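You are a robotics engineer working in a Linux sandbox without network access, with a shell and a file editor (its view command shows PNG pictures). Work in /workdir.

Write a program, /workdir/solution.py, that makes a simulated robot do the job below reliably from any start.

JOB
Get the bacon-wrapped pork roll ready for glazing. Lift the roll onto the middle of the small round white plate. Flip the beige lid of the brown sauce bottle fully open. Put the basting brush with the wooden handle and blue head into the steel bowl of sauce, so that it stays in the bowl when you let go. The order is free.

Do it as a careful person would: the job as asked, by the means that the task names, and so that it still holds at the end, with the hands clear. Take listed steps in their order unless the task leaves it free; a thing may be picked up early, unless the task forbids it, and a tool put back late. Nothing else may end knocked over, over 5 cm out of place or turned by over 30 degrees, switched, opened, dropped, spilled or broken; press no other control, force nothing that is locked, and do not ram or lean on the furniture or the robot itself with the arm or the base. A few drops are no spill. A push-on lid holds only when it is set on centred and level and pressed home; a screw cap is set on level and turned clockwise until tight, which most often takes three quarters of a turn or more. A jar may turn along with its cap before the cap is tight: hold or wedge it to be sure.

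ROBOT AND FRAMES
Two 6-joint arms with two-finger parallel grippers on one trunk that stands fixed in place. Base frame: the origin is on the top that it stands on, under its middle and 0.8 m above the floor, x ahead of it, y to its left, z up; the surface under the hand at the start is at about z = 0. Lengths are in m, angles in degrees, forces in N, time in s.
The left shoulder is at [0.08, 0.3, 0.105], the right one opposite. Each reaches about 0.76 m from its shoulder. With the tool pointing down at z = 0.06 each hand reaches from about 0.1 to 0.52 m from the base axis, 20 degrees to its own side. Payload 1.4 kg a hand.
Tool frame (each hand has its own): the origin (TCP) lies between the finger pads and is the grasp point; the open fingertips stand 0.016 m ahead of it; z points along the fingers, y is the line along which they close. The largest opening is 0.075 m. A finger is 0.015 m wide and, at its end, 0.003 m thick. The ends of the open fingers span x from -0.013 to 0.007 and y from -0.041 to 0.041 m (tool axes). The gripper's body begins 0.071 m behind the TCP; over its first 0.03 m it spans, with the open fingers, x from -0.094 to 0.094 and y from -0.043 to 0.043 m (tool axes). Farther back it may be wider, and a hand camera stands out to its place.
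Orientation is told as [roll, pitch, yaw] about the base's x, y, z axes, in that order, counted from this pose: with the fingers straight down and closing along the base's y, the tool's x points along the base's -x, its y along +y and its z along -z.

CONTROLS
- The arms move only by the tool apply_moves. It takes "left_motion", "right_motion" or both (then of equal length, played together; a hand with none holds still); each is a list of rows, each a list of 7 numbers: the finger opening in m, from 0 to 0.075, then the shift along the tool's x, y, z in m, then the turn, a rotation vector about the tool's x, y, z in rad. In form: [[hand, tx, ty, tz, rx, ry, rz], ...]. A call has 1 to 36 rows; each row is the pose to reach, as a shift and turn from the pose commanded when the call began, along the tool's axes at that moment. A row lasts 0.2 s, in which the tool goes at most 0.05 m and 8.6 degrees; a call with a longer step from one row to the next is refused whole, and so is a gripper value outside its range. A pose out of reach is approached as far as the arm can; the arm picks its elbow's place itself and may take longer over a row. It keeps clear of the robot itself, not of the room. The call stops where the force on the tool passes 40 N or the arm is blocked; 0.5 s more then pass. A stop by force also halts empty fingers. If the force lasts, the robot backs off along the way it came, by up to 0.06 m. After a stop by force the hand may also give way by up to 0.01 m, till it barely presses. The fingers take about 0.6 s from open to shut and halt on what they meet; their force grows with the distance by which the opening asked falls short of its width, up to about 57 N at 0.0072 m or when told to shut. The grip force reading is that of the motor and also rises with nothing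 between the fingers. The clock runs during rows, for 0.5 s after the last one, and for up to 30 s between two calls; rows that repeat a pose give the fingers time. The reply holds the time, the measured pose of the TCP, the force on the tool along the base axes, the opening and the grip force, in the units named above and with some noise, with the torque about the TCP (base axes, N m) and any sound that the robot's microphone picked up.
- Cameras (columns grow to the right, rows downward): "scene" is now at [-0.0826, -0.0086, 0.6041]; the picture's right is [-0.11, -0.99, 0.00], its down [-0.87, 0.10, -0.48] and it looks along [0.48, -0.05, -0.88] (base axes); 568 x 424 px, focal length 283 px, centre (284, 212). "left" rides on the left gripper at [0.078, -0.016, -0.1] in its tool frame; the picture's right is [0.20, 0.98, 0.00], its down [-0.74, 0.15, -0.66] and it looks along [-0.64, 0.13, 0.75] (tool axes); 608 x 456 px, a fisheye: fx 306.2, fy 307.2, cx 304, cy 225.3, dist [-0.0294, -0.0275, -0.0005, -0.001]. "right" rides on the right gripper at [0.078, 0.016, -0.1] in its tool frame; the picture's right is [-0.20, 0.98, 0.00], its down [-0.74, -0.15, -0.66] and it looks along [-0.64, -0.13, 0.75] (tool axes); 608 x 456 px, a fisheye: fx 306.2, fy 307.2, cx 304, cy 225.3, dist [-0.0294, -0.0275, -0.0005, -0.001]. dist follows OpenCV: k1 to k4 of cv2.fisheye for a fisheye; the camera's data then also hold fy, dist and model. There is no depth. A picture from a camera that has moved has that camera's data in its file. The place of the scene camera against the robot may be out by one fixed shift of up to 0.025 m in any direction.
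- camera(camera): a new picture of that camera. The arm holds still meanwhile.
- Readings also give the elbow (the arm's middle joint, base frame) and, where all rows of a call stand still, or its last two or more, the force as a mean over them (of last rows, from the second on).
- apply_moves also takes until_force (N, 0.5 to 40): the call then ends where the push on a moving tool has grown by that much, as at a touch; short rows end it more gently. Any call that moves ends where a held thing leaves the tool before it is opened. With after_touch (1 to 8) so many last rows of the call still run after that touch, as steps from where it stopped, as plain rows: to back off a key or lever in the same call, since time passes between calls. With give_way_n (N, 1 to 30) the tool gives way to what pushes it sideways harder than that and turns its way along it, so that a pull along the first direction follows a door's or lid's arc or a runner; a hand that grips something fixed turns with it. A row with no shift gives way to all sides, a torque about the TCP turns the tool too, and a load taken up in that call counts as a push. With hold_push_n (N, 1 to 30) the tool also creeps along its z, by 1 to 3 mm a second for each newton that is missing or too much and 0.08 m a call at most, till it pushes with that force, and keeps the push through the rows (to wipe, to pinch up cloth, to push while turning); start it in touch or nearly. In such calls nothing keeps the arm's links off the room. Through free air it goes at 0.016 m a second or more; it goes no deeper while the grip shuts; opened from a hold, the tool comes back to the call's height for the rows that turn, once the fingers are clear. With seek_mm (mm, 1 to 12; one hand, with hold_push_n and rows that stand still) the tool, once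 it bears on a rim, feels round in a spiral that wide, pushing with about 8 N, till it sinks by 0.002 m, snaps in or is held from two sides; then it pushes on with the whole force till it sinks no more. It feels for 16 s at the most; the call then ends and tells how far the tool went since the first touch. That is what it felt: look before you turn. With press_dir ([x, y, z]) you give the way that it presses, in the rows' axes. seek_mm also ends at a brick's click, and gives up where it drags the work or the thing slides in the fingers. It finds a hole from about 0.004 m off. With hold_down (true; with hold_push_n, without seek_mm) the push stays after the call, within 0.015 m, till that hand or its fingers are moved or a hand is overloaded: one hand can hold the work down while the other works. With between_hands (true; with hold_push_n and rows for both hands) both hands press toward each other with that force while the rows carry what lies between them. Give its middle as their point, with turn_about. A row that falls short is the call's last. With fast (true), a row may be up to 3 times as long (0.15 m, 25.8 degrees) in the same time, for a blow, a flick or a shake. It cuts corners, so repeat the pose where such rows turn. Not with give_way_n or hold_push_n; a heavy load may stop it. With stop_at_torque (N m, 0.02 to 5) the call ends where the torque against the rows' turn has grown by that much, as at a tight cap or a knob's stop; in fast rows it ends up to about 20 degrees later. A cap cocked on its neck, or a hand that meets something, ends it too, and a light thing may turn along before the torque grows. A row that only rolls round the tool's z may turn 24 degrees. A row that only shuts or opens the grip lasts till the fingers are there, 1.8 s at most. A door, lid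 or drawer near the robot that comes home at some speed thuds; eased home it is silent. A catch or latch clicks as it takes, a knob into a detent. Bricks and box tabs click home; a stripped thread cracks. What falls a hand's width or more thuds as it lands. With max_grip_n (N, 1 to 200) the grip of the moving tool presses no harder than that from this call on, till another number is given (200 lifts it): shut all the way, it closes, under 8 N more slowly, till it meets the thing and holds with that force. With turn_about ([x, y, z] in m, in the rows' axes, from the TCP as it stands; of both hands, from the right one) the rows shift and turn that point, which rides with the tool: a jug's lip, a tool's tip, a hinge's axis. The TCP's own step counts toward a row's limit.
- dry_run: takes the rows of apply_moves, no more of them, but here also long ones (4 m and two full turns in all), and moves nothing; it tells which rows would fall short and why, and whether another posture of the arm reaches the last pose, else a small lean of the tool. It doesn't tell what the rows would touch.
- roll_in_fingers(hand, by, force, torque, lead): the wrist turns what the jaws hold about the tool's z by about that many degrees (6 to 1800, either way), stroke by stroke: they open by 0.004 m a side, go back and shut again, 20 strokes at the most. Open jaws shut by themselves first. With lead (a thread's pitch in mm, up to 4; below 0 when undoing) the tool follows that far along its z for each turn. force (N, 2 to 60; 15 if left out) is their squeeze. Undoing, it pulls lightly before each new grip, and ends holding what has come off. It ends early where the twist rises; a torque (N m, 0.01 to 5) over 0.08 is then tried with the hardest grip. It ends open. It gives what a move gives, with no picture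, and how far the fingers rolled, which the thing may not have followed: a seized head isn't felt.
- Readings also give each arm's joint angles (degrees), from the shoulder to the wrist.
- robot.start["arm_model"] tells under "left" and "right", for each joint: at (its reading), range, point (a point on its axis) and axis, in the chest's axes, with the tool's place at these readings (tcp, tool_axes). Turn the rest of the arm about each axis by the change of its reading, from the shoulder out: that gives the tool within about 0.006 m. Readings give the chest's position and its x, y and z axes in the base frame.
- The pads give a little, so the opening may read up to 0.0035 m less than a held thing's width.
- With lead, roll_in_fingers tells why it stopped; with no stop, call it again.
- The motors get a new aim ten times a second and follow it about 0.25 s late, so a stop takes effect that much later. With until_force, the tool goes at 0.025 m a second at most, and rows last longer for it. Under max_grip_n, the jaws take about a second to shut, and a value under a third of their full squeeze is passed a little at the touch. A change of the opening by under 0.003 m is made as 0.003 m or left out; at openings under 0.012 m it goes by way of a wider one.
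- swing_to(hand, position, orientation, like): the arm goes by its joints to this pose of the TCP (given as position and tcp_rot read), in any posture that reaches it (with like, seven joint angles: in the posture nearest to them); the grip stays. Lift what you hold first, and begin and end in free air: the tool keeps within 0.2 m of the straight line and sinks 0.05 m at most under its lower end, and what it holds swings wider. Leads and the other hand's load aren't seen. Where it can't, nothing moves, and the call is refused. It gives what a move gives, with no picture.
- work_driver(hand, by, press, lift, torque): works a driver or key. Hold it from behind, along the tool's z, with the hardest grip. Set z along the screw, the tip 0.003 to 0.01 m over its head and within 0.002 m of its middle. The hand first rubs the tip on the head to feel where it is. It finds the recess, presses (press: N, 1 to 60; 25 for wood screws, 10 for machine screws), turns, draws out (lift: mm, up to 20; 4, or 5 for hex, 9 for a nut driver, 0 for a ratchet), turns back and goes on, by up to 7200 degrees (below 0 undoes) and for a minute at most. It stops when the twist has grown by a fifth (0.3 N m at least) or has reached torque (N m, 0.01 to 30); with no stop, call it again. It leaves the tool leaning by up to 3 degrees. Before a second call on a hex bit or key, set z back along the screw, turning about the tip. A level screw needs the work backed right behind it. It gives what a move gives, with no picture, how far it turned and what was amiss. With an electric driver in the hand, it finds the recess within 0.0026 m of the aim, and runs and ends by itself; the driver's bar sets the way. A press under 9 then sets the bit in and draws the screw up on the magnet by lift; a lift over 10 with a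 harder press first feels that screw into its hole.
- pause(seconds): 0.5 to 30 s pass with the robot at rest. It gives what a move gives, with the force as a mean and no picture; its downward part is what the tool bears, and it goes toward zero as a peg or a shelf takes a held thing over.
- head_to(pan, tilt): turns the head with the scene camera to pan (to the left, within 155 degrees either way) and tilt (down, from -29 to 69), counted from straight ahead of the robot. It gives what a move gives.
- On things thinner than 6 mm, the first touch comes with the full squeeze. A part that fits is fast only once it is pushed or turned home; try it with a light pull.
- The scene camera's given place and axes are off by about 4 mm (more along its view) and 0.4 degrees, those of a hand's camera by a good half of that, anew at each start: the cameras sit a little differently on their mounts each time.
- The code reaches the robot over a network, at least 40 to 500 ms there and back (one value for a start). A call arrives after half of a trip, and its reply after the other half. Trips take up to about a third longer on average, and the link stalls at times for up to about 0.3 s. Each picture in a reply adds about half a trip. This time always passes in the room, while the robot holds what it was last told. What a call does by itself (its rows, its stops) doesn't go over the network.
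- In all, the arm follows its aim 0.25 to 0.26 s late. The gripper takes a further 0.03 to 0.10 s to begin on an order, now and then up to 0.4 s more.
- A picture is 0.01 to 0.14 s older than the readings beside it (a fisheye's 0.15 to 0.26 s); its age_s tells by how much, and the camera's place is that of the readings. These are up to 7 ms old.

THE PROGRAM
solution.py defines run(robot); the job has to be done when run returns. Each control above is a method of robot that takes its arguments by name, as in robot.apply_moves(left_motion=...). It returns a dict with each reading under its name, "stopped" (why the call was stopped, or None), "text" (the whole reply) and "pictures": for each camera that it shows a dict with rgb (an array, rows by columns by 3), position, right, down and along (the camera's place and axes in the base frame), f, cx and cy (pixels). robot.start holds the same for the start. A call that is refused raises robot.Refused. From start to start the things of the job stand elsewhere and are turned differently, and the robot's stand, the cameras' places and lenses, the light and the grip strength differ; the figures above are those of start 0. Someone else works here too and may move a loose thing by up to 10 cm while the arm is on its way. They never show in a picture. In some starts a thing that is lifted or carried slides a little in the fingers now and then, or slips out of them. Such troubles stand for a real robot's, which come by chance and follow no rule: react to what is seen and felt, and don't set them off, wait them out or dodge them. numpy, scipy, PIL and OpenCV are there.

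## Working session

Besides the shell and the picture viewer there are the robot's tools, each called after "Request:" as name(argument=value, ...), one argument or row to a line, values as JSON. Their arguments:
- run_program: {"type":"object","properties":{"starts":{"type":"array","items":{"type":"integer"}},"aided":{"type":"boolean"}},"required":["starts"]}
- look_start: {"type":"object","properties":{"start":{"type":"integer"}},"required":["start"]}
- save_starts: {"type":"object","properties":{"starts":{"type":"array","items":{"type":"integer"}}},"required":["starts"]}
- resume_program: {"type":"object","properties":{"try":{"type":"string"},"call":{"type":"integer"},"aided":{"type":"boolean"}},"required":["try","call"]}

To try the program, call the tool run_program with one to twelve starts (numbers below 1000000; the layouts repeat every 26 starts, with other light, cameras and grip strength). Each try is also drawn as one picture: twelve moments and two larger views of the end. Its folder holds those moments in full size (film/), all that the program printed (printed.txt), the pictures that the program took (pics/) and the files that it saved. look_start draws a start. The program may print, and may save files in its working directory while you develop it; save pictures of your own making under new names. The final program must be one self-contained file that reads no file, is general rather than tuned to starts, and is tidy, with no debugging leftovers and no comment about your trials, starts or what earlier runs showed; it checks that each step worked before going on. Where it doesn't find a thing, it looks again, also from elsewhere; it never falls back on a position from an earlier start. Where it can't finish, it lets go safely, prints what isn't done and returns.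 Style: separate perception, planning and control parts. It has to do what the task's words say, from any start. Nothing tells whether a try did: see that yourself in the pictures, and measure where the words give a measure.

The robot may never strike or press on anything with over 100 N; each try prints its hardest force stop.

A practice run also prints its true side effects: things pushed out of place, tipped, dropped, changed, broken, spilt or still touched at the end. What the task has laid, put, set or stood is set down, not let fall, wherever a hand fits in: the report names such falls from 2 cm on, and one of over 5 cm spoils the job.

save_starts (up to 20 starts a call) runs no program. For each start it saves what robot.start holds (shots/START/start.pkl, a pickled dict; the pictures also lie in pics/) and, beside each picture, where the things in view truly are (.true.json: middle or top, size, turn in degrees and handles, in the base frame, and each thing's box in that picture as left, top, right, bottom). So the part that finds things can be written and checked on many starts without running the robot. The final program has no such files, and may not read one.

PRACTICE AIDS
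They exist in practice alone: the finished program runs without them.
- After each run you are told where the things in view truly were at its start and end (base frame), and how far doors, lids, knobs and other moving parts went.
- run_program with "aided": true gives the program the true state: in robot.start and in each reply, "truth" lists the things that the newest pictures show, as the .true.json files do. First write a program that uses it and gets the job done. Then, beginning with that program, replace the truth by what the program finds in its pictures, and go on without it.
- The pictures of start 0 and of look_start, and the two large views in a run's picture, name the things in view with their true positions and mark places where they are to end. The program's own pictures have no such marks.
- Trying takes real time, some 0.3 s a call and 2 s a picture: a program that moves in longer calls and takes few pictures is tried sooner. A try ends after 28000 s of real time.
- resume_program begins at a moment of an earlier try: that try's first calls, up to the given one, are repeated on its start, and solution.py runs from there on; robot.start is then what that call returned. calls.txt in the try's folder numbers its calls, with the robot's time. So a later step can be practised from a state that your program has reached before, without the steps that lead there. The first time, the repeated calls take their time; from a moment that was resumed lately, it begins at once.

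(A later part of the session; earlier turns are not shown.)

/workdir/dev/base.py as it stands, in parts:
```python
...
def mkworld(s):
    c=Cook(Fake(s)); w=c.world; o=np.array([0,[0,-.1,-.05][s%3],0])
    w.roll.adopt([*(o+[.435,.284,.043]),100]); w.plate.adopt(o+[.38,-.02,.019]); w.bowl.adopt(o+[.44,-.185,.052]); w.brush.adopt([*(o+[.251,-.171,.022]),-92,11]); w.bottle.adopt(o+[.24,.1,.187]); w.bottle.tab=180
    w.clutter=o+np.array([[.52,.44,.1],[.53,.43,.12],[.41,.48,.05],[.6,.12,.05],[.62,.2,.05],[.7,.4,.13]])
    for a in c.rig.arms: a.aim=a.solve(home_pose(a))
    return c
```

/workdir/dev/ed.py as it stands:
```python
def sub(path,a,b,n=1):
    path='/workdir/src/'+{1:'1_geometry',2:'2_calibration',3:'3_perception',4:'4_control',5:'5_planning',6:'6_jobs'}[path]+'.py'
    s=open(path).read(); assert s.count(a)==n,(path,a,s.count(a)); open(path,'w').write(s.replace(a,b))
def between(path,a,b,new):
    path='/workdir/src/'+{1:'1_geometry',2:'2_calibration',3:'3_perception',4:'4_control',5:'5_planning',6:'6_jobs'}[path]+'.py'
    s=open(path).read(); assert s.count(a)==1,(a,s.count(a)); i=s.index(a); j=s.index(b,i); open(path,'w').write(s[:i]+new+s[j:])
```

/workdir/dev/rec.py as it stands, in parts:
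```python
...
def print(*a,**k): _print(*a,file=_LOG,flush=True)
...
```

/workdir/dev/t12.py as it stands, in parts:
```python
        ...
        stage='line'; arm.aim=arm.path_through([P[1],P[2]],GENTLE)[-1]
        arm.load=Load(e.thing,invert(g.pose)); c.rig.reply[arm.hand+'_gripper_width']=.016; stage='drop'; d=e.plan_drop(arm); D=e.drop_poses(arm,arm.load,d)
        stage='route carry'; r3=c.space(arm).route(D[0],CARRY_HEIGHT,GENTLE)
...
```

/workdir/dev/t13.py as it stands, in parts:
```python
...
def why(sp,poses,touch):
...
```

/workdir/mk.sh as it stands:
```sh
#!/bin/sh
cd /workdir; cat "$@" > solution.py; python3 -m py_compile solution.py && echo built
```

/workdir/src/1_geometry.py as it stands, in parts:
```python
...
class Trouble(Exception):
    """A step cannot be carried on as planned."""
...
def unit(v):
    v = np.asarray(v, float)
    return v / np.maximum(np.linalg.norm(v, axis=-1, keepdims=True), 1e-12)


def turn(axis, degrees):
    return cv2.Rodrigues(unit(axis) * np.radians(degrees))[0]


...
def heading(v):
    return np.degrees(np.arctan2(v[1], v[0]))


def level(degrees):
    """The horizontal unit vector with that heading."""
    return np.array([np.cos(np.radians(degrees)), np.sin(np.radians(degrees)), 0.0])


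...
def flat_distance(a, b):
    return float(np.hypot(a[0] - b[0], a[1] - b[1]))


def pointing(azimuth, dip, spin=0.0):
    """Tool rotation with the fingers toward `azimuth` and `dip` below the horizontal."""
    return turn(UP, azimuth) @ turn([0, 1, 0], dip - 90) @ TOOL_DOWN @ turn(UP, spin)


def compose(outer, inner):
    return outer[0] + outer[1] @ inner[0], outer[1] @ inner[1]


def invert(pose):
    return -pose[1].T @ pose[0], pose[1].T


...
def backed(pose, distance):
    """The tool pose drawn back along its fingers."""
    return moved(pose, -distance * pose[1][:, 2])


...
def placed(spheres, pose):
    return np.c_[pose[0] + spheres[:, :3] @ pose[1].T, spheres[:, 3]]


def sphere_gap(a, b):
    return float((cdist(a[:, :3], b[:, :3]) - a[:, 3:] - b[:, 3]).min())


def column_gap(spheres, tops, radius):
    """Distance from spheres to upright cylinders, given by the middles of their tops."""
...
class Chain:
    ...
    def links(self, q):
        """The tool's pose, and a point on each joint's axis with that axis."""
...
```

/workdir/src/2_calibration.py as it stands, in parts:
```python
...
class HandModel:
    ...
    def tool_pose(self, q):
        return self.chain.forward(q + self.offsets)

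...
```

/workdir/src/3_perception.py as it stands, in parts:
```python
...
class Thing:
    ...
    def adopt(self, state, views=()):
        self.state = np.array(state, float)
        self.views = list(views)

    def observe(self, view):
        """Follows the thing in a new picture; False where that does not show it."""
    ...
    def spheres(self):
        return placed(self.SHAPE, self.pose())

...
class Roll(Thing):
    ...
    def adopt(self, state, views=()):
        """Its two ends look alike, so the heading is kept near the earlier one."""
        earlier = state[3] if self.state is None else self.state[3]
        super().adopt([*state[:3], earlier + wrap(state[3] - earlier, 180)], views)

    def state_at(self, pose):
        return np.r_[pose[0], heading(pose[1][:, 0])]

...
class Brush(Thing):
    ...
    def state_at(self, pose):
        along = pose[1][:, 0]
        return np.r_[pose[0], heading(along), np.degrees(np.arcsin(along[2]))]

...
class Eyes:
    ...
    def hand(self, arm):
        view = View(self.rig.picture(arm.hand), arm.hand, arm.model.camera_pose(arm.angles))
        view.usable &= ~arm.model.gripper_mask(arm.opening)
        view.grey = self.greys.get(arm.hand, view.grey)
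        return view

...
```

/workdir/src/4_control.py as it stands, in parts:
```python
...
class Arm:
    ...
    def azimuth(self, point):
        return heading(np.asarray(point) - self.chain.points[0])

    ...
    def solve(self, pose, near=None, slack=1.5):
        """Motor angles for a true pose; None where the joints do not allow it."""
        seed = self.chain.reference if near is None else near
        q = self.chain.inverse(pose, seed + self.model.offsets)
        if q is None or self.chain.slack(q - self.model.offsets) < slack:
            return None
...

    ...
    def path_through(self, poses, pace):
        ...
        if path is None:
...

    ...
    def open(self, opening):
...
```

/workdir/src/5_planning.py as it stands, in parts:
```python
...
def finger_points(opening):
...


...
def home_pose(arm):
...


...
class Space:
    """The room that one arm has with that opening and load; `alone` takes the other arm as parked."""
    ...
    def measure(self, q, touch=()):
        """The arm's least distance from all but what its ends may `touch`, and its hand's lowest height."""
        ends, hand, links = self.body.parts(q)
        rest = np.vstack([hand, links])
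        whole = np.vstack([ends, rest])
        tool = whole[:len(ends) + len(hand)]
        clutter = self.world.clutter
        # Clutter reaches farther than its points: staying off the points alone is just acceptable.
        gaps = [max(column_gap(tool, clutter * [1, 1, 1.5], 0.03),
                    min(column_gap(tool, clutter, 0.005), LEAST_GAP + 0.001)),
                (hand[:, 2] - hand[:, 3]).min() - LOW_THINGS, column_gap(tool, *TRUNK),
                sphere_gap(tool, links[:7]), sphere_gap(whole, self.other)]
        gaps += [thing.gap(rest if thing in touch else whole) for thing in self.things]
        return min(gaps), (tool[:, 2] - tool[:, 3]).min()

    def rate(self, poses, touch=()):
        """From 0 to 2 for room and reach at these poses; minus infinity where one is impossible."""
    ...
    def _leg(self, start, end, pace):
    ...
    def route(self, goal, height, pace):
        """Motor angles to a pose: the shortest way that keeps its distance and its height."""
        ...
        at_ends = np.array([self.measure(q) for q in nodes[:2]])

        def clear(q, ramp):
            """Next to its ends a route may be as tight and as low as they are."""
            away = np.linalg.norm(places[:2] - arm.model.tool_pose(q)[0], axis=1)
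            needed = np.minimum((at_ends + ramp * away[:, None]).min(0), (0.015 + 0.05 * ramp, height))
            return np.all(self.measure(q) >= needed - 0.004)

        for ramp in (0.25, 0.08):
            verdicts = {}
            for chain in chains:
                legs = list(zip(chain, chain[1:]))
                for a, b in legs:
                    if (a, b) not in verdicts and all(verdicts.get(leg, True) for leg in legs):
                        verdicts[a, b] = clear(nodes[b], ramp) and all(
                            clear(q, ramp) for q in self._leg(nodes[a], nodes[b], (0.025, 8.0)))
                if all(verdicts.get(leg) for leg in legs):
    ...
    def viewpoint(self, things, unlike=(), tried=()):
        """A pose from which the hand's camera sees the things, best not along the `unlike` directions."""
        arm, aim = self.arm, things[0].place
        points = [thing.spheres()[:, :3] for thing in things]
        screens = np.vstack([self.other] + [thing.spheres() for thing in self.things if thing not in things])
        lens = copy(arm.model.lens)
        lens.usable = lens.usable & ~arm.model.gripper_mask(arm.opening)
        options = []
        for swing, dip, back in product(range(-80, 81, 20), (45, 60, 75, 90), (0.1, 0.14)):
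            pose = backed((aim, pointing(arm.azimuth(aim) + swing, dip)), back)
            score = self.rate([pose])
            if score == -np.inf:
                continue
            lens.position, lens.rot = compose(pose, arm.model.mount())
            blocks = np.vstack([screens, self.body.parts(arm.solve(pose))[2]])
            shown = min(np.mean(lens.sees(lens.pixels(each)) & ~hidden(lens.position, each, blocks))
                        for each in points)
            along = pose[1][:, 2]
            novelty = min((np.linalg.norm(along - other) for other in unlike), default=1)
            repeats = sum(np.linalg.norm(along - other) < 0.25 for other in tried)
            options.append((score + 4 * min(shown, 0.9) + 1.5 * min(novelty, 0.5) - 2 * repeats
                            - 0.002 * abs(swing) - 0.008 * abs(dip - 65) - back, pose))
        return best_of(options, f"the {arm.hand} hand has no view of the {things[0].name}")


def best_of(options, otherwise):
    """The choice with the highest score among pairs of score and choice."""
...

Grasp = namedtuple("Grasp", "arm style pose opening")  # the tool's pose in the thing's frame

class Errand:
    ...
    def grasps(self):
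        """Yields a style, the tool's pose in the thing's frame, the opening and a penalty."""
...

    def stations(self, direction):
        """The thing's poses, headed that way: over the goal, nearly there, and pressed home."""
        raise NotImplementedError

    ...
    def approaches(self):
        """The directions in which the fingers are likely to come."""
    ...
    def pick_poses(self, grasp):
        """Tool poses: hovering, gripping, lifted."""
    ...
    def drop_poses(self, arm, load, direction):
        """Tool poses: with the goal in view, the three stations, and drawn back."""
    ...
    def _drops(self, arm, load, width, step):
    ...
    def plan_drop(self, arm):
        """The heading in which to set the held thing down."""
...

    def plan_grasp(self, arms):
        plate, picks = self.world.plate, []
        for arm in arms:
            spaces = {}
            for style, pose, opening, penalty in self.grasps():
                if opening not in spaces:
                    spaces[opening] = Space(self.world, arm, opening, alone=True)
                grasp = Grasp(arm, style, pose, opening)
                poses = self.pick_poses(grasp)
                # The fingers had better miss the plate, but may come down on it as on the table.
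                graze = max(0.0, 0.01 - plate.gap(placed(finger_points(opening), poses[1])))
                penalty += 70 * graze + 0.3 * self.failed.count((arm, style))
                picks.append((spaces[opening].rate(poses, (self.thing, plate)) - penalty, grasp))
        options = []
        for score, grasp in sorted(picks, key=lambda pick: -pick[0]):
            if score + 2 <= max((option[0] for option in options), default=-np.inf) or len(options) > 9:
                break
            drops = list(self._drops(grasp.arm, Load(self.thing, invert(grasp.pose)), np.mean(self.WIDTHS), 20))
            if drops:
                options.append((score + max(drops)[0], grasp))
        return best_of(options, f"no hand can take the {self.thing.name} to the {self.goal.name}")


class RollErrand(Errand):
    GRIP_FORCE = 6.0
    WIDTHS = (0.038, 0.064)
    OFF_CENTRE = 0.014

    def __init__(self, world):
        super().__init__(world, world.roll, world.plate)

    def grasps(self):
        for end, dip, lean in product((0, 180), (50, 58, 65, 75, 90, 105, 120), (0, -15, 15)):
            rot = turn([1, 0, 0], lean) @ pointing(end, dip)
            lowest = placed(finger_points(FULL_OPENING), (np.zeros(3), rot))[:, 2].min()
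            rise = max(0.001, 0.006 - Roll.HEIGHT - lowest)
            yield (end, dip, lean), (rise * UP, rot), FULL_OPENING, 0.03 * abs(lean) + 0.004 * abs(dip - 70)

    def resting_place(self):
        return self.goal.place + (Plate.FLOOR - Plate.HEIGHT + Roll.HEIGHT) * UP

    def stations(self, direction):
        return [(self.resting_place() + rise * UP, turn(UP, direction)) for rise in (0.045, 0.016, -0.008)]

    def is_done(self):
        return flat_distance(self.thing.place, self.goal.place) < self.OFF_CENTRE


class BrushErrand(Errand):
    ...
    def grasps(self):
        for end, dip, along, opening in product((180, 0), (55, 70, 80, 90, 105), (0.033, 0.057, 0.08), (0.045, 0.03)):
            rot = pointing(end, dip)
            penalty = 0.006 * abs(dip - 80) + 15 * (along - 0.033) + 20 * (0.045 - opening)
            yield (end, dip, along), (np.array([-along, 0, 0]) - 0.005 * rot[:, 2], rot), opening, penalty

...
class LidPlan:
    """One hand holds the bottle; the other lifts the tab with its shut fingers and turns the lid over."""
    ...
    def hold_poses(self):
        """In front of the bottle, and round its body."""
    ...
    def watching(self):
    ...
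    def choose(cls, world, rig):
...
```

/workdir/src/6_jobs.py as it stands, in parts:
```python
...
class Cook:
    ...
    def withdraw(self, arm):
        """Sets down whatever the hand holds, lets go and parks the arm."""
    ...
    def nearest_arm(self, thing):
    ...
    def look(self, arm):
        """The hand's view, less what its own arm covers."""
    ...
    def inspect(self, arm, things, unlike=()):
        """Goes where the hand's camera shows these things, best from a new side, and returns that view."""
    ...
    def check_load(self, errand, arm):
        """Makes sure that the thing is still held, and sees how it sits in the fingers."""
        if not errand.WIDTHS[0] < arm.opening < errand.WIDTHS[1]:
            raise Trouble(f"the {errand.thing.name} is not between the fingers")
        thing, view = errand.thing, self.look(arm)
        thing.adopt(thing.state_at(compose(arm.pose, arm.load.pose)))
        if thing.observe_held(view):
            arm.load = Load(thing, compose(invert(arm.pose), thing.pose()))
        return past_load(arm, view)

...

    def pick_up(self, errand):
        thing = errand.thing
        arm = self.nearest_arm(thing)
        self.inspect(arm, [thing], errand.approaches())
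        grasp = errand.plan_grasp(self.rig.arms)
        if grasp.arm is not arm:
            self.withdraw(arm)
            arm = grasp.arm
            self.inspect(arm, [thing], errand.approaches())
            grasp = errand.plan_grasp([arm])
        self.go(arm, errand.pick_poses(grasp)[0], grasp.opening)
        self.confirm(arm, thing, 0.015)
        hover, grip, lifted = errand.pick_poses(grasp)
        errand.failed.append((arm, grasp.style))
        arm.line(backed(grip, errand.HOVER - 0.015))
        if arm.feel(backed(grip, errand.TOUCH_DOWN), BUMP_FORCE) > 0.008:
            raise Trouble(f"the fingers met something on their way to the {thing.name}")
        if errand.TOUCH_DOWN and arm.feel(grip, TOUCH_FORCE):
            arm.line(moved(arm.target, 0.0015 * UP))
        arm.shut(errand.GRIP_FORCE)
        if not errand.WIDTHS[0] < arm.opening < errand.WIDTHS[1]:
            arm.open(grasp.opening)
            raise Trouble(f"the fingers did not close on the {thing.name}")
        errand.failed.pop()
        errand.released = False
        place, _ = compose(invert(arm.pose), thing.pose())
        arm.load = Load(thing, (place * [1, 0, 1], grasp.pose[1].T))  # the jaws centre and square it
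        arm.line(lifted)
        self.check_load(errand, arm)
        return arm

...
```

```bash
cd /workdir && cat > /tmp/e.py <<'EOF'
exec(open('/workdir/dev/ed.py').read())
between(5,'''    def plan_grasp(self, arms):''','''class RollErrand''','''    def _rate_pick(self, grasp):
        """The fingers had better miss the plate and the roll, but may graze them."""
        poses = self.pick_poses(grasp)
        fingers = placed(finger_points(grasp.opening), poses[1])
        grazed = [thing for thing in (self.world.plate, self.world.roll)
                  if thing is not self.thing and thing.state is not None]
        depth = sum(max(0.0, 0.01 - thing.gap(fingers)) for thing in grazed)
        space = Space(self.world, grasp.arm, grasp.opening, alone=True)
        return space.rate(poses, (self.thing, *grazed)) - 70 * depth

    def plan_grasp(self, arms):
        """The best grasp with which the goal is reached too; those that cannot win are not rated."""
        options, best = [], -np.inf
        for (style, pose, opening, penalty), arm in product(sorted(self.grasps(), key=lambda row: row[3]), arms):
            if 3.9 - penalty < best:
                break
            grasp = Grasp(arm, style, pose, opening)
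            score = self._rate_pick(grasp) - penalty - 0.3 * self.failed.count((arm, style))
            if score + 1.9 > best:
                drops = self._drops(arm, Load(self.thing, squared(invert(pose))), np.mean(self.WIDTHS), 20)
                options.append((score + max(drops, default=[-np.inf])[0], grasp))
                best = max(best, options[-1][0])
        return best_of(options, f"no hand can take the {self.thing.name} to the {self.goal.name}")


''')
sub(5,'''Grasp = namedtuple(''','''def squared(pose):
    """A long thing's pose in the tool frame, once the jaws have turned its sides to face them."""
    place, axes = pose
    normal = unit(np.cross(axes[:, 0], [0, np.sign(axes[1, 1]), 0]))
    return place, np.column_stack([axes[:, 0], np.cross(normal, axes[:, 0]), normal])


Grasp = namedtuple(''')
between(5,'''        for end, dip, along, opening in product((180, 0), (55, 70''','''    def stations(self, direction):
        """The head goes''','''        for end, dip, lean, along, opening in product((180, 0), (55, 70, 80, 90, 105, 120), (0, -14, 14, -28, 28),
                                                      (0.033, 0.057, 0.08), (0.045, 0.03)):
            rot = turn([1, 0, 0], lean) @ pointing(end, dip)
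            penalty = 0.006 * abs(dip - 80) + 0.06 * abs(lean) + 15 * (along - 0.033) + 20 * (0.045 - opening)
            yield (end, dip, lean, along), (np.array([-along, 0, 0]) - 0.005 * rot[:, 2], rot), opening, penalty

''')
between(5,'''        # Clutter reaches farther than its points''','''        gaps += [thing.gap(rest''','''        # Clutter reaches farther than its points, and the arm is slimmer than its spheres:
        # a pose that is clear only by the narrower measure is just acceptable.
        own, barely = sphere_gap(tool, links[:7]), LEAST_GAP + 0.001
        gaps = [max(column_gap(tool, clutter * [1, 1, 1.5], 0.03), min(column_gap(tool, clutter, 0.005), barely)),
                max(own, min(own + 0.008, barely)), sphere_gap(whole, self.other),
                (hand[:, 2] - hand[:, 3]).min() - LOW_THINGS, column_gap(tool, *TRUNK)]
''')
sub(5,'''product(range(-80, 81, 20), (45, 60, 75, 90), (0.1, 0.14)):''','''product(range(-120, 121, 20), (45, 60, 75, 90, 105), (0.1, 0.14, 0.2)):''')
sub(5,'''- 0.008 * abs(dip - 65) - back, pose))''','''- 0.008 * abs(dip - 65) - 40 * (back - 0.1) ** 2, pose))''')
between(6,'''    def pick_up(self, errand):''','''        hover, grip, lifted = errand.pick_poses(grasp)''','''    def approach(self, errand):
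        """Brings a hand over the thing, until the look from there agrees with the plan."""
        thing = errand.thing
        arm = self.nearest_arm(thing)
        self.inspect(arm, [thing], errand.approaches())
        arms = self.rig.arms
        for _ in range(4):
            grasp, planned = errand.plan_grasp(arms), thing.place.copy()
            if grasp.arm is not arm:
                self.withdraw(arm)
                arm = grasp.arm
            else:
                self.go(arm, errand.pick_poses(grasp)[0], grasp.opening)
                if thing.observe(self.look(arm)) and flat_distance(planned, thing.place) < 0.015:
                    return grasp
            self.inspect(arm, [thing], errand.approaches())
            if flat_distance(planned, thing.place) < 0.03:
                arms = [arm]
        raise Trouble(f"the {thing.name} does not stay in its place")

    def pick_up(self, errand):
        grasp = self.approach(errand)
        thing, arm = errand.thing, grasp.arm
''')
sub(6,'''        hover, grip, lifted = errand.pick_poses(grasp)''','''        _, grip, lifted = errand.pick_poses(grasp)''')
sub(6,'''        arm.load = Load(thing, (place * [1, 0, 1], grasp.pose[1].T))  # the jaws centre and square it''','''        arm.load = Load(thing, squared((place * [1, 0, 1], grasp.pose[1].T)))''')
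sub(6,'''            arm.load = Load(thing, compose(invert(arm.pose), thing.pose()))''','''            arm.load = Load(thing, squared(compose(invert(arm.pose), thing.pose())))''')
EOF
python3 /tmp/e.py; sed -i 's/Load(e.thing,invert(g.pose))/Load(e.thing,squared(invert(g.pose)))/' dev/t12.py
(python3 dev/t12.py move 60 1 > /tmp/m1.txt 2>&1 &  python3 dev/t12.py drop 60 2 > /tmp/m2.txt 2>&1; wait); grep -c . /tmp/m1.txt /tmp/m2.txt; grep -v "(180, 80, 0, 0.033) 0.045" /tmp/m1.txt /tmp/m2.txt -h
```

```text
/tmp/m1.txt:60
/tmp/m2.txt:60
1 [   0.153   -0.181    0.005 -126.572    0.   ] FAIL view the right hand has no view of the brush 0.3
2 [  0.183  -0.229   0.005 -54.443   0.   ] r (180, 90, 0, 0.033) 0.03 graze 0.144 270 23 3.1
1 [   0.173   -0.222    0.005 -113.591    0.   ] r (180, 80, 0, 0.057) 0.045 graze 0.073 250 22 1.8
2 [  0.176  -0.176   0.005 -69.227   0.   ] r (180, 80, 0, 0.057) 0.045 graze 0.104 260 24 1.3
1 [  0.311  -0.242   0.005 -58.112   0.   ] r (0, 90, 0, 0.033) 0.045 graze 0.077 270 13 1.7
0 [  0.279  -0.248   0.005 -50.27    0.   ] r (0, 80, 0, 0.033) 0.045 graze 0.092 280 16 1.3
0 [   0.2     -0.251    0.005 -114.9      0.   ] r (180, 80, 0, 0.057) 0.045 graze 0.076 260 20 1.7
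2 [  0.188  -0.24    0.005 -64.075   0.   ] r (180, 90, 0, 0.033) 0.045 graze 0.126 270 22 2.4
2 [  0.266  -0.269   0.005 -65.798   0.   ] r (180, 90, 0, 0.033) 0.045 graze 0.078 270 18 1.2
0 [  0.32   -0.21    0.005 -74.933   0.   ] r (180, 80, 0, 0.057) 0.045 graze 0.023 260 15 1.7
1 [   0.21    -0.168    0.005 -117.845    0.   ] r (180, 90, 0, 0.033) 0.045 graze 0.043 250 20 1.4
0 [  0.296  -0.11    0.005 -50.153   0.   ] r (180, 80, 0, 0.057) 0.03 graze 0.006 260 20 2.6
2 [   0.211   -0.139    0.005 -116.129    0.   ] r (180, 90, 0, 0.033) 0.045 graze 0.035 260 20 1.1
0 [   0.167   -0.182    0.005 -109.193    0.   ] r (180, 90, 0, 0.033) 0.045 graze 0.058 270 22 3.2
1 [  0.28   -0.078   0.005 -48.06    0.   ] r (180, 80, 0, 0.033) 0.03 graze 0.003 260 20 3.5
0 [  0.229  -0.075   0.005 -69.66    0.   ] r (180, 70, 0, 0.033) 0.045 graze 0.026 280 20 2.2
2 [  0.243  -0.071   0.005 -60.586   0.   ] r (180, 70, 0, 0.033) 0.045 graze 0.016 270 20 2.2
0 [   0.189   -0.237    0.005 -104.357    0.   ] r (180, 80, 0, 0.057) 0.045 graze 0.074 260 20 1.7
0 [  0.18   -0.226   0.005 -59.486   0.   ] r (180, 80, 0, 0.057) 0.045 graze 0.133 260 24 1.8
0 [   0.193   -0.22     0.005 -133.95     0.   ] FAIL route view no free way was found for the right arm 0.4
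2 [   0.202   -0.174    0.005 -124.04     0.   ] r (180, 90, 0, 0.033) 0.045 graze 0.043 260 20 1.4
0 [  0.269  -0.124   0.005 -88.673   0.   ] r (180, 80, 0, 0.033) 0.03 graze 0.007 270 17 1.6
1 [  0.345  -0.199   0.005 -65.311   0.   ] r (180, 80, 0, 0.057) 0.045 graze 0.009 260 15 1.5
2 [  0.3    -0.136   0.005 -70.315   0.   ] r (180, 80, 0, 0.033) 0.03 graze 0.001 270 16 2.2
2 [   0.207   -0.161    0.005 -128.712    0.   ] r (180, 90, 0, 0.033) 0.045 graze 0.042 260 20 1.4
0 [  0.328  -0.217   0.005 -76.672   0.   ] r (180, 80, 0, 0.057) 0.045 graze 0.024 260 14 2.3
1 [  0.191  -0.249   0.005 -51.778   0.   ] r (0, 90, 0, 0.033) 0.045 graze 0.145 270 20 1.6
2 [   0.387   -0.129    0.035 -104.144  -16.   ] r (180, 80, 0, 0.057) 0.045 graze 0.022 260 8 1.4
1 [   0.467   -0.143    0.056 -122.097   -8.   ] r (180, 80, 0, 0.057) 0.045 graze 0.036 240 6 1.5
2 [  0.44   -0.098   0.047 -86.319  20.   ] r (180, 70, 14, 0.033) 0.045 graze 0.01 270 11 6.3
0 [   0.483   -0.101    0.043 -107.421   21.   ] r (180, 70, 28, 0.033) 0.03 graze 0.009 250 13 10.3
2 [  0.367  -0.137   0.031 -92.179 -14.   ] r (180, 80, 0, 0.057) 0.045 graze 0.02 260 13 1.5
2 [   0.446   -0.058    0.043 -101.127   11.   ] r (180, 70, 14, 0.08) 0.045 graze 0.004 260 14 6.4
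2 [   0.321   -0.131    0.03  -105.355  -13.   ] r (180, 80, 0, 0.057) 0.045 graze 0.01 250 15 1.5
0 [  0.301  -0.156   0.005 -78.181   0.   ] r (180, 80, 0, 0.033) 0.03 graze 0.009 280 15 1.8
0 [  0.416  -0.073   0.06  -70.055  -3.   ] r (180, 70, 0, 0.033) 0.045 graze 0.047 280 9 4.6
1 [   0.354   -0.122    0.034 -109.695  -16.   ] r (180, 80, 0, 0.057) 0.045 graze 0.031 250 13 1.4
1 [  0.314  -0.194   0.005 -74.672   0.   ] r (180, 80, 0, 0.057) 0.045 graze 0.014 260 15 1.3
2 [   0.395   -0.086    0.047 -114.414  -22.   ] r (180, 80, 0, 0.08) 0.045 graze 0.049 260 14 1.5
0 [  0.391  -0.158   0.057 -77.55    1.   ] r (180, 70, 0, 0.08) 0.045 graze 0.028 270 9 2.0
1 [   0.347   -0.131    0.029 -127.811  -13.   ] r (180, 80, 0, 0.057) 0.045 graze 0.011 230 13 1.4
2 [  0.27   -0.104   0.005 -72.925   0.   ] r (180, 80, 0, 0.033) 0.03 graze 0.007 270 18 1.5
1 [  0.459  -0.098   0.045 -76.892  19.   ] r (180, 70, 0, 0.033) 0.045 graze 0.007 260 12 3.2
2 [   0.329   -0.148    0.019 -113.344   -7.   ] r (180, 80, 0, 0.08) 0.045 graze 0.016 260 14 1.8
0 [  0.302  -0.103   0.019 -68.935  -8.   ] r (180, 80, 0, 0.057) 0.045 graze 0.002 260 19 1.6
1 [   0.416   -0.135    0.057 -126.767    0.   ] r (180, 70, 0, 0.08) 0.045 graze 0.028 260 7 1.5
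2 [   0.306   -0.137    0.019 -111.693   -7.   ] r (180, 80, 0, 0.08) 0.045 graze 0.006 260 14 1.7
2 [  0.368  -0.134   0.033 -96.156 -15.   ] r (180, 80, 0, 0.057) 0.045 graze 0.026 260 13 1.3
0 [  0.343  -0.148   0.019 -82.847  -7.   ] r (180, 80, 0, 0.057) 0.045 graze -0.003 260 14 2.0
1 [   0.329   -0.136    0.026 -116.722  -12.   ] r (180, 80, 0, 0.057) 0.045 graze 0.011 240 13 1.3
2 [  0.313  -0.138   0.018 -85.957  -7.   ] r (180, 80, 0, 0.057) 0.045 graze 0.004 260 16 1.4
```

```bash
cd /workdir && cat > /tmp/e.py <<'EOF'
exec(open('/workdir/dev/ed.py').read())
sub(5,'''        for swing, dip, back in product(range(-120, 121, 20), (45, 60, 75, 90, 105), (0.1, 0.14, 0.2)):
            pose = backed((aim, pointing(arm.azimuth(aim) + swing, dip)), back)
''','''        for swing, dip, (back, out) in product(range(-100, 101, 20), (45, 60, 75, 90),
                                               ((0.1, 0), (0.14, 0), (0.2, 0), (0.14, 0.07))):
            pose = backed((aim + out * level(arm.azimuth(aim)), pointing(arm.azimuth(aim) + swing, dip)), back)
''')
sub(5,'''- 40 * (back - 0.1) ** 2, pose))''','''- 40 * (back + out - 0.1) ** 2, pose))''')
EOF
python3 /tmp/e.py
cat > /tmp/t.py <<'EOF'
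__name__='x'
exec(open('/workdir/dev/t13.py').read())
for s,st in [(1,[0.153,-0.181,0.005,-126.572,0]),(0,[0.193,-0.22,0.005,-133.95,0]),(1,[0.16,-0.19,0.005,-92,0])]:
    c=mkworld(s); w=c.world; o=np.array([0,[0,-.1,-.05][s%3],0,0,0]); w.roll.adopt([*(w.plate.place+[0,0,.011]),160]); w.brush.adopt(st+o); e=BrushErrand(w); print(s,st)
    arm=c.rig.arms[1]; sp=c.space(arm)
    try:
        vp=sp.viewpoint([w.brush],e.approaches()); q=arm.solve(vp); print(vp[0],heading(vp[1][:,2]),vp[1][2,2],q,sp.measure(q),sp.measure(arm.aim))
        print([np.round(sp.measure(q),3).tolist() for q in sp._leg(arm.aim,q,(.025,8))])
        print([why(sp,[arm.model.tool_pose(q)],()) for q in sp._leg(arm.aim,q,(.025,8))])
        print(len(sp.route(vp,CRUISE_HEIGHT,BRISK)))
    except Trouble as t: print(t)
    try: g=e.plan_grasp(c.rig.arms); print(g.arm.hand,g.style)
    except Trouble as t: print(t)
EOF
python3 /tmp/t.py
```

```text
1 [0.153, -0.181, 0.005, -126.572, 0]
the right hand has no view of the brush
no hand can take the brush to the bowl
0 [0.193, -0.22, 0.005, -133.95, 0]
[ 0.1704 -0.2074  0.1016] -29.01094731967469 -0.9659258262890683 [ 40.1736 -30.6904 131.0288  74.2147 104.005   68.5211] (0.00732975384615337, np.float64(0.08410084842480584)) (0.00732975384615337, np.float64(0.2430423006702498))
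[[0.007, 0.225], [0.007, 0.207], [0.007, 0.189], [0.007, 0.171], [0.007, 0.154], [0.007, 0.136], [0.007, 0.119], [0.007, 0.101], [0.007, 0.084]]
['ok', 'ok', 'ok', 'ok', 'ok', 'ok', 'ok', 'ok', 'ok']
no free way was found for the right arm
right (180, 90, 0, 0.033)
1 [0.16, -0.19, 0.005, -92, 0]
[ 0.1997 -0.2627  0.1402] -34.351752626264755 -0.9659258262890683 [ 15.1092 -30.7065 122.2739  78.5548 101.3442  48.4703] (0.04202567890004725, np.float64(0.12272616990611196)) (0.04202567890004725, np.float64(0.2430422946446849))
[[0.042, 0.225], [0.042, 0.208], [0.042, 0.19], [0.042, 0.173], [0.042, 0.156], [0.042, 0.139], [0.042, 0.123]]
['ok', 'ok', 'ok', 'ok', 'ok', 'ok', 'ok']
6
right (180, 80, 0, 0.057)
```

```bash
cd /workdir && cat > /tmp/e.py <<'EOF'
exec(open('/workdir/dev/ed.py').read())
sub(5,'''        rest = np.vstack([hand, links])
''','''        rest = np.vstack([hand, links[3:]])
''')
sub(5,'''for ramp in (0.25, 0.08):''','''for ramp in (0.25, 0.08, 0.0):''')
EOF
python3 /tmp/e.py; python3 /tmp/t.py | cut -c1-150 | grep -v "^\[\[\|^\['"
(python3 dev/t12.py move 150 3 > /tmp/m1.txt 2>&1 &  python3 dev/t12.py drop 150 4 > /tmp/m2.txt 2>&1; wait); grep -c . /tmp/m1.txt /tmp/m2.txt; grep -v ", 0, 0.0" /tmp/m1.txt /tmp/m2.txt -h
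```

```text
1 [0.153, -0.181, 0.005, -126.572, 0]
[ 0.2216 -0.2671  0.145 ] 0.0 -1.0 [ -0.0233 -17.5671 114.7889  82.7802  89.9974  48.4945] (0.05721580213529071, np.float64(0.12849997448386002)) (0.0
8
right (180, 105, 0, 0.057)
0 [0.193, -0.22, 0.005, -133.95, 0]
[ 0.193 -0.22   0.105] 0.0 -1.0 [ 26.6238 -16.4072 123.1554  73.2464  90.0038  15.641 ] (0.03855973447350503, np.float64(0.0884992231508521)) (0.05964
6
right (180, 80, 0, 0.057)
1 [0.16, -0.19, 0.005, -92, 0]
[ 0.1997 -0.2627  0.1402] -34.351752626264755 -0.9659258262890683 [ 15.1092 -30.7065 122.2739  78.5548 101.3442  48.4703] (0.04599313941134642, np.flo
6
right (180, 80, 0, 0.057)
/tmp/m1.txt:150
/tmp/m2.txt:150
0 [   0.328   -0.222    0.005 -120.391    0.   ] r (180, 80, 14, 0.033) 0.03 graze 0.04 240 14 3.5
1 [   0.344   -0.156    0.018 -134.361   -7.   ] r (180, 80, 14, 0.08) 0.045 graze 0.007 250 12 4.0
0 [  0.442  -0.119   0.057 -67.507  -3.   ] r (180, 80, 14, 0.057) 0.045 graze 0.034 260 12 3.2
1 [  0.442  -0.126   0.057 -84.61  -18.   ] r (180, 80, 14, 0.057) 0.045 graze 0.044 260 12 2.5
2 [  0.424  -0.124   0.055 -96.082  16.   ] r (180, 80, 14, 0.033) 0.045 graze 0.012 170 25 3.3
0 [   0.432   -0.117    0.053 -100.791   21.   ] r (180, 70, 14, 0.033) 0.045 graze 0.009 260 11 4.7
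2 [  0.394  -0.091   0.058 -56.913  -1.   ] r (180, 80, 14, 0.033) 0.045 graze 0.033 270 13 3.9
0 [   0.452   -0.123    0.056 -128.509   10.   ] r (180, 70, 14, 0.057) 0.045 graze 0.01 280 14 3.5
2 [   0.488   -0.104    0.043 -114.34    21.   ] r (180, 70, 14, 0.033) 0.045 graze 0.01 250 12 4.5
2 [  0.43   -0.088   0.044 -91.166  18.   ] r (180, 80, 14, 0.033) 0.045 graze 0.01 270 8 6.3
2 [   0.405   -0.114    0.045 -110.043   19.   ] r (180, 70, 14, 0.033) 0.045 graze 0.009 250 8 4.1
0 [   0.467   -0.1      0.045 -108.009   22.   ] r (180, 70, 28, 0.033) 0.03 graze -0.001 250 13 9.4
0 [  0.426  -0.116   0.053 -94.603  22.   ] r (180, 70, 14, 0.033) 0.045 graze 0.01 270 9 4.4
0 [   0.464   -0.127    0.055 -133.978   13.   ] r (180, 70, 14, 0.033) 0.045 graze 0.02 260 11 6.7
2 [  0.399  -0.1     0.059 -66.884  -3.   ] r (180, 80, 14, 0.033) 0.045 graze 0.034 270 12 2.8
0 [  0.455  -0.114   0.052 -99.46   17.   ] r (180, 70, 14, 0.033) 0.045 graze 0.007 260 11 4.3
2 [   0.415   -0.127    0.055 -113.749   19.   ] r (180, 70, 14, 0.033) 0.045 graze 0.011 270 10 4.2
```

```bash
cd /workdir && cat > dev/t14.py <<'EOF'
exec(open('/workdir/dev/base.py').read())
import sys
N=int(sys.argv[2]); rng=np.random.default_rng(int(sys.argv[3]))
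def errand(c,e):
    w=c.world; stage='view'
    try:
        arm=c.nearest_arm(e.thing); sp=c.space(arm); vp=sp.viewpoint([e.thing],e.approaches()); stage='route view'; r=sp.route(vp,CRUISE_HEIGHT,BRISK)
        stage='grasp'; g=e.plan_grasp(c.rig.arms)
        if g.arm is arm: arm.aim=r[-1]
        arm=g.arm; P=e.pick_poses(g); stage='route hover'; r=c.space(arm,g.opening).route(P[0],CRUISE_HEIGHT,BRISK); arm.aim=r[-1]
        stage='line'; arm.aim=arm.path_through([P[1],P[2]],GENTLE)[-1]
        arm.load=Load(e.thing,squared(invert(g.pose))); c.rig.reply[arm.hand+'_gripper_width']=np.mean(e.WIDTHS); stage='drop'; d=e.plan_drop(arm); D=e.drop_poses(arm,arm.load,d)
        stage='route carry'; r3=c.space(arm).route(D[0],CARRY_HEIGHT,GENTLE)
        e.thing.adopt(e.thing.state_at(e.stations(d)[2])); arm.load=None; arm.aim=arm.solve(D[4]); c.rig.reply[arm.hand+'_gripper_width']=.075
        stage='verify'; vp=c.space(arm).viewpoint([e.goal,e.thing]); arm.aim=c.space(arm).route(vp,CRUISE_HEIGHT,BRISK)[-1]; arm.aim=c.space(arm).route(home_pose(arm),CRUISE_HEIGHT,BRISK)[-1]
        return f'{arm.hand[0]}{g.style}>{d}'
    except Trouble as x:
        for a in c.rig.arms: a.load=None; a.aim=a.solve(home_pose(a))
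        return f'FAIL {stage}: {x}'
def lid(c):
    w=c.world; stage='study'
    try:
        for a in c.rig.arms: c.space(a).route(c.space(a).viewpoint([w.bottle]),CRUISE_HEIGHT,BRISK)
        stage='choose'; p=LidPlan.choose(w,c.rig); stage='routes'
        vp=c.space(p.holder).viewpoint([w.bottle]); p.holder.aim=c.space(p.holder).route(vp,CRUISE_HEIGHT,BRISK)[-1]; p.holder.aim=c.space(p.holder,.075).route(p.hold_poses()[0],CRUISE_HEIGHT,BRISK)[-1]
        c.rig.reply[p.opener.hand+'_gripper_width']=0; c.space(p.opener).route(p.watching(),CRUISE_HEIGHT,BRISK)
        return f'{p.holder.hand[0]}{round(heading(p.hold[:,2]))},{p.slant},{p.dip}'
    except Trouble as x: return f'FAIL {stage}: {x}'
R=dict(roll=.05,plate=.1,bowl=.058,bottle=.032)
for i in range(N):
  for name in sys.argv[1].split(','):
    s=i%3; c=mkworld(s); w=c.world; th=getattr(w,name); p0=th.state.copy()
    for k in range(500):
        d=.1*np.sqrt(rng.uniform(.1,1))*level(rng.uniform(0,360)); th.state=p0.copy(); th.state[:3]+=d
        if all(flat_distance(th.place,getattr(w,n).place)>R[n]+R[name]+.01 for n in R if n!=name) and th.gap(w.brush.spheres())>.005 and np.linalg.norm(w.clutter[:,:2]-th.place[:2],axis=1).min()>R[name]+.03: break
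    a=rng.uniform(-40,40)
    if name=='roll': th.state[3]+=a
    if name=='bottle': th.tab+=a
    t=time.time(); print(s,name,d[:2].round(3),round(a),errand(c,RollErrand(w)),'|',errand(c,BrushErrand(w)),'|',lid(c),round(time.time()-t,1),flush=True)
EOF
(timeout 560 python3 dev/t14.py roll,bowl 30 3 > /tmp/m1.txt 2>&1 & timeout 560 python3 dev/t14.py plate,bottle 30 4 > /tmp/m2.txt 2>&1; wait); grep -c . /tmp/m1.txt /tmp/m2.txt; grep -h FAIL /tmp/m1.txt /tmp/m2.txt; head -4 /tmp/m1.txt /tmp/m2.txt; ./mk.sh src/[1-6]_*.py dev/log.py
```

```text
/tmp/m1.txt:68
/tmp/m2.txt:60
0 bowl [0.066 0.044] -5 l(180, 75, 0)>100 | FAIL grasp: no hand can take the brush to the bowl | l-78,80,2 23.9
0 bowl [0.088 0.017] 17 l(180, 75, 0)>100 | FAIL grasp: no hand can take the brush to the bowl | l-78,80,2 23.8
0 bowl [ 0.095 -0.   ] -29 l(180, 75, 0)>100 | FAIL grasp: no hand can take the brush to the bowl | l-78,80,2 23.4
0 bottle [-0.066  0.031] 23 l(180, 75, 0)>160 | r(180, 80, 0, 0.033)>270 | FAIL choose: the hands cannot get at the bottle's lid 5.5
0 bottle [-0.066  0.008] -31 l(180, 75, 0)>110 | r(180, 80, 0, 0.033)>270 | FAIL choose: the hands cannot get at the bottle's lid 5.7
2 bottle [-0.048  0.038] -29 l(180, 65, 0)>100 | r(180, 80, 0, 0.033)>270 | FAIL choose: the hands cannot get at the bottle's lid 5.8
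1 bottle [-0.094 -0.013] -23 l(180, 65, 0)>100 | r(180, 80, 0, 0.033)>260 | FAIL choose: the hands cannot get at the bottle's lid 5.6
==> /tmp/m1.txt <==
0 roll [0.003 0.042] 24 l(180, 75, 0)>100 | r(180, 80, 0, 0.033)>270 | l-78,80,2 6.5
0 bowl [0.066 0.044] -5 l(180, 75, 0)>100 | FAIL grasp: no hand can take the brush to the bowl | l-78,80,2 23.9
1 roll [0.039 0.061] 19 l(180, 65, 0)>100 | r(180, 80, 0, 0.033)>260 | l-79,70,14 8.3
1 bowl [-0.006 -0.079] 37 l(180, 65, 0)>100 | r(180, 80, 0, 0.033)>250 | l-79,70,14 8.6

==> /tmp/m2.txt <==
0 plate [0.086 0.048] 9 l(180, 75, 0)>170 | r(180, 80, 0, 0.033)>270 | l-78,80,2 6.6
0 bottle [-0.066  0.031] 23 l(180, 75, 0)>160 | r(180, 80, 0, 0.033)>270 | FAIL choose: the hands cannot get at the bottle's lid 5.5
1 plate [0.056 0.062] 0 l(180, 65, 0)>100 | r(180, 80, 0, 0.033)>260 | l-79,70,14 7.9
1 bottle [-0.074 -0.   ] 37 l(180, 65, 0)>100 | r(180, 80, 0, 0.033)>260 | l-50,45,14 6.8
built
```

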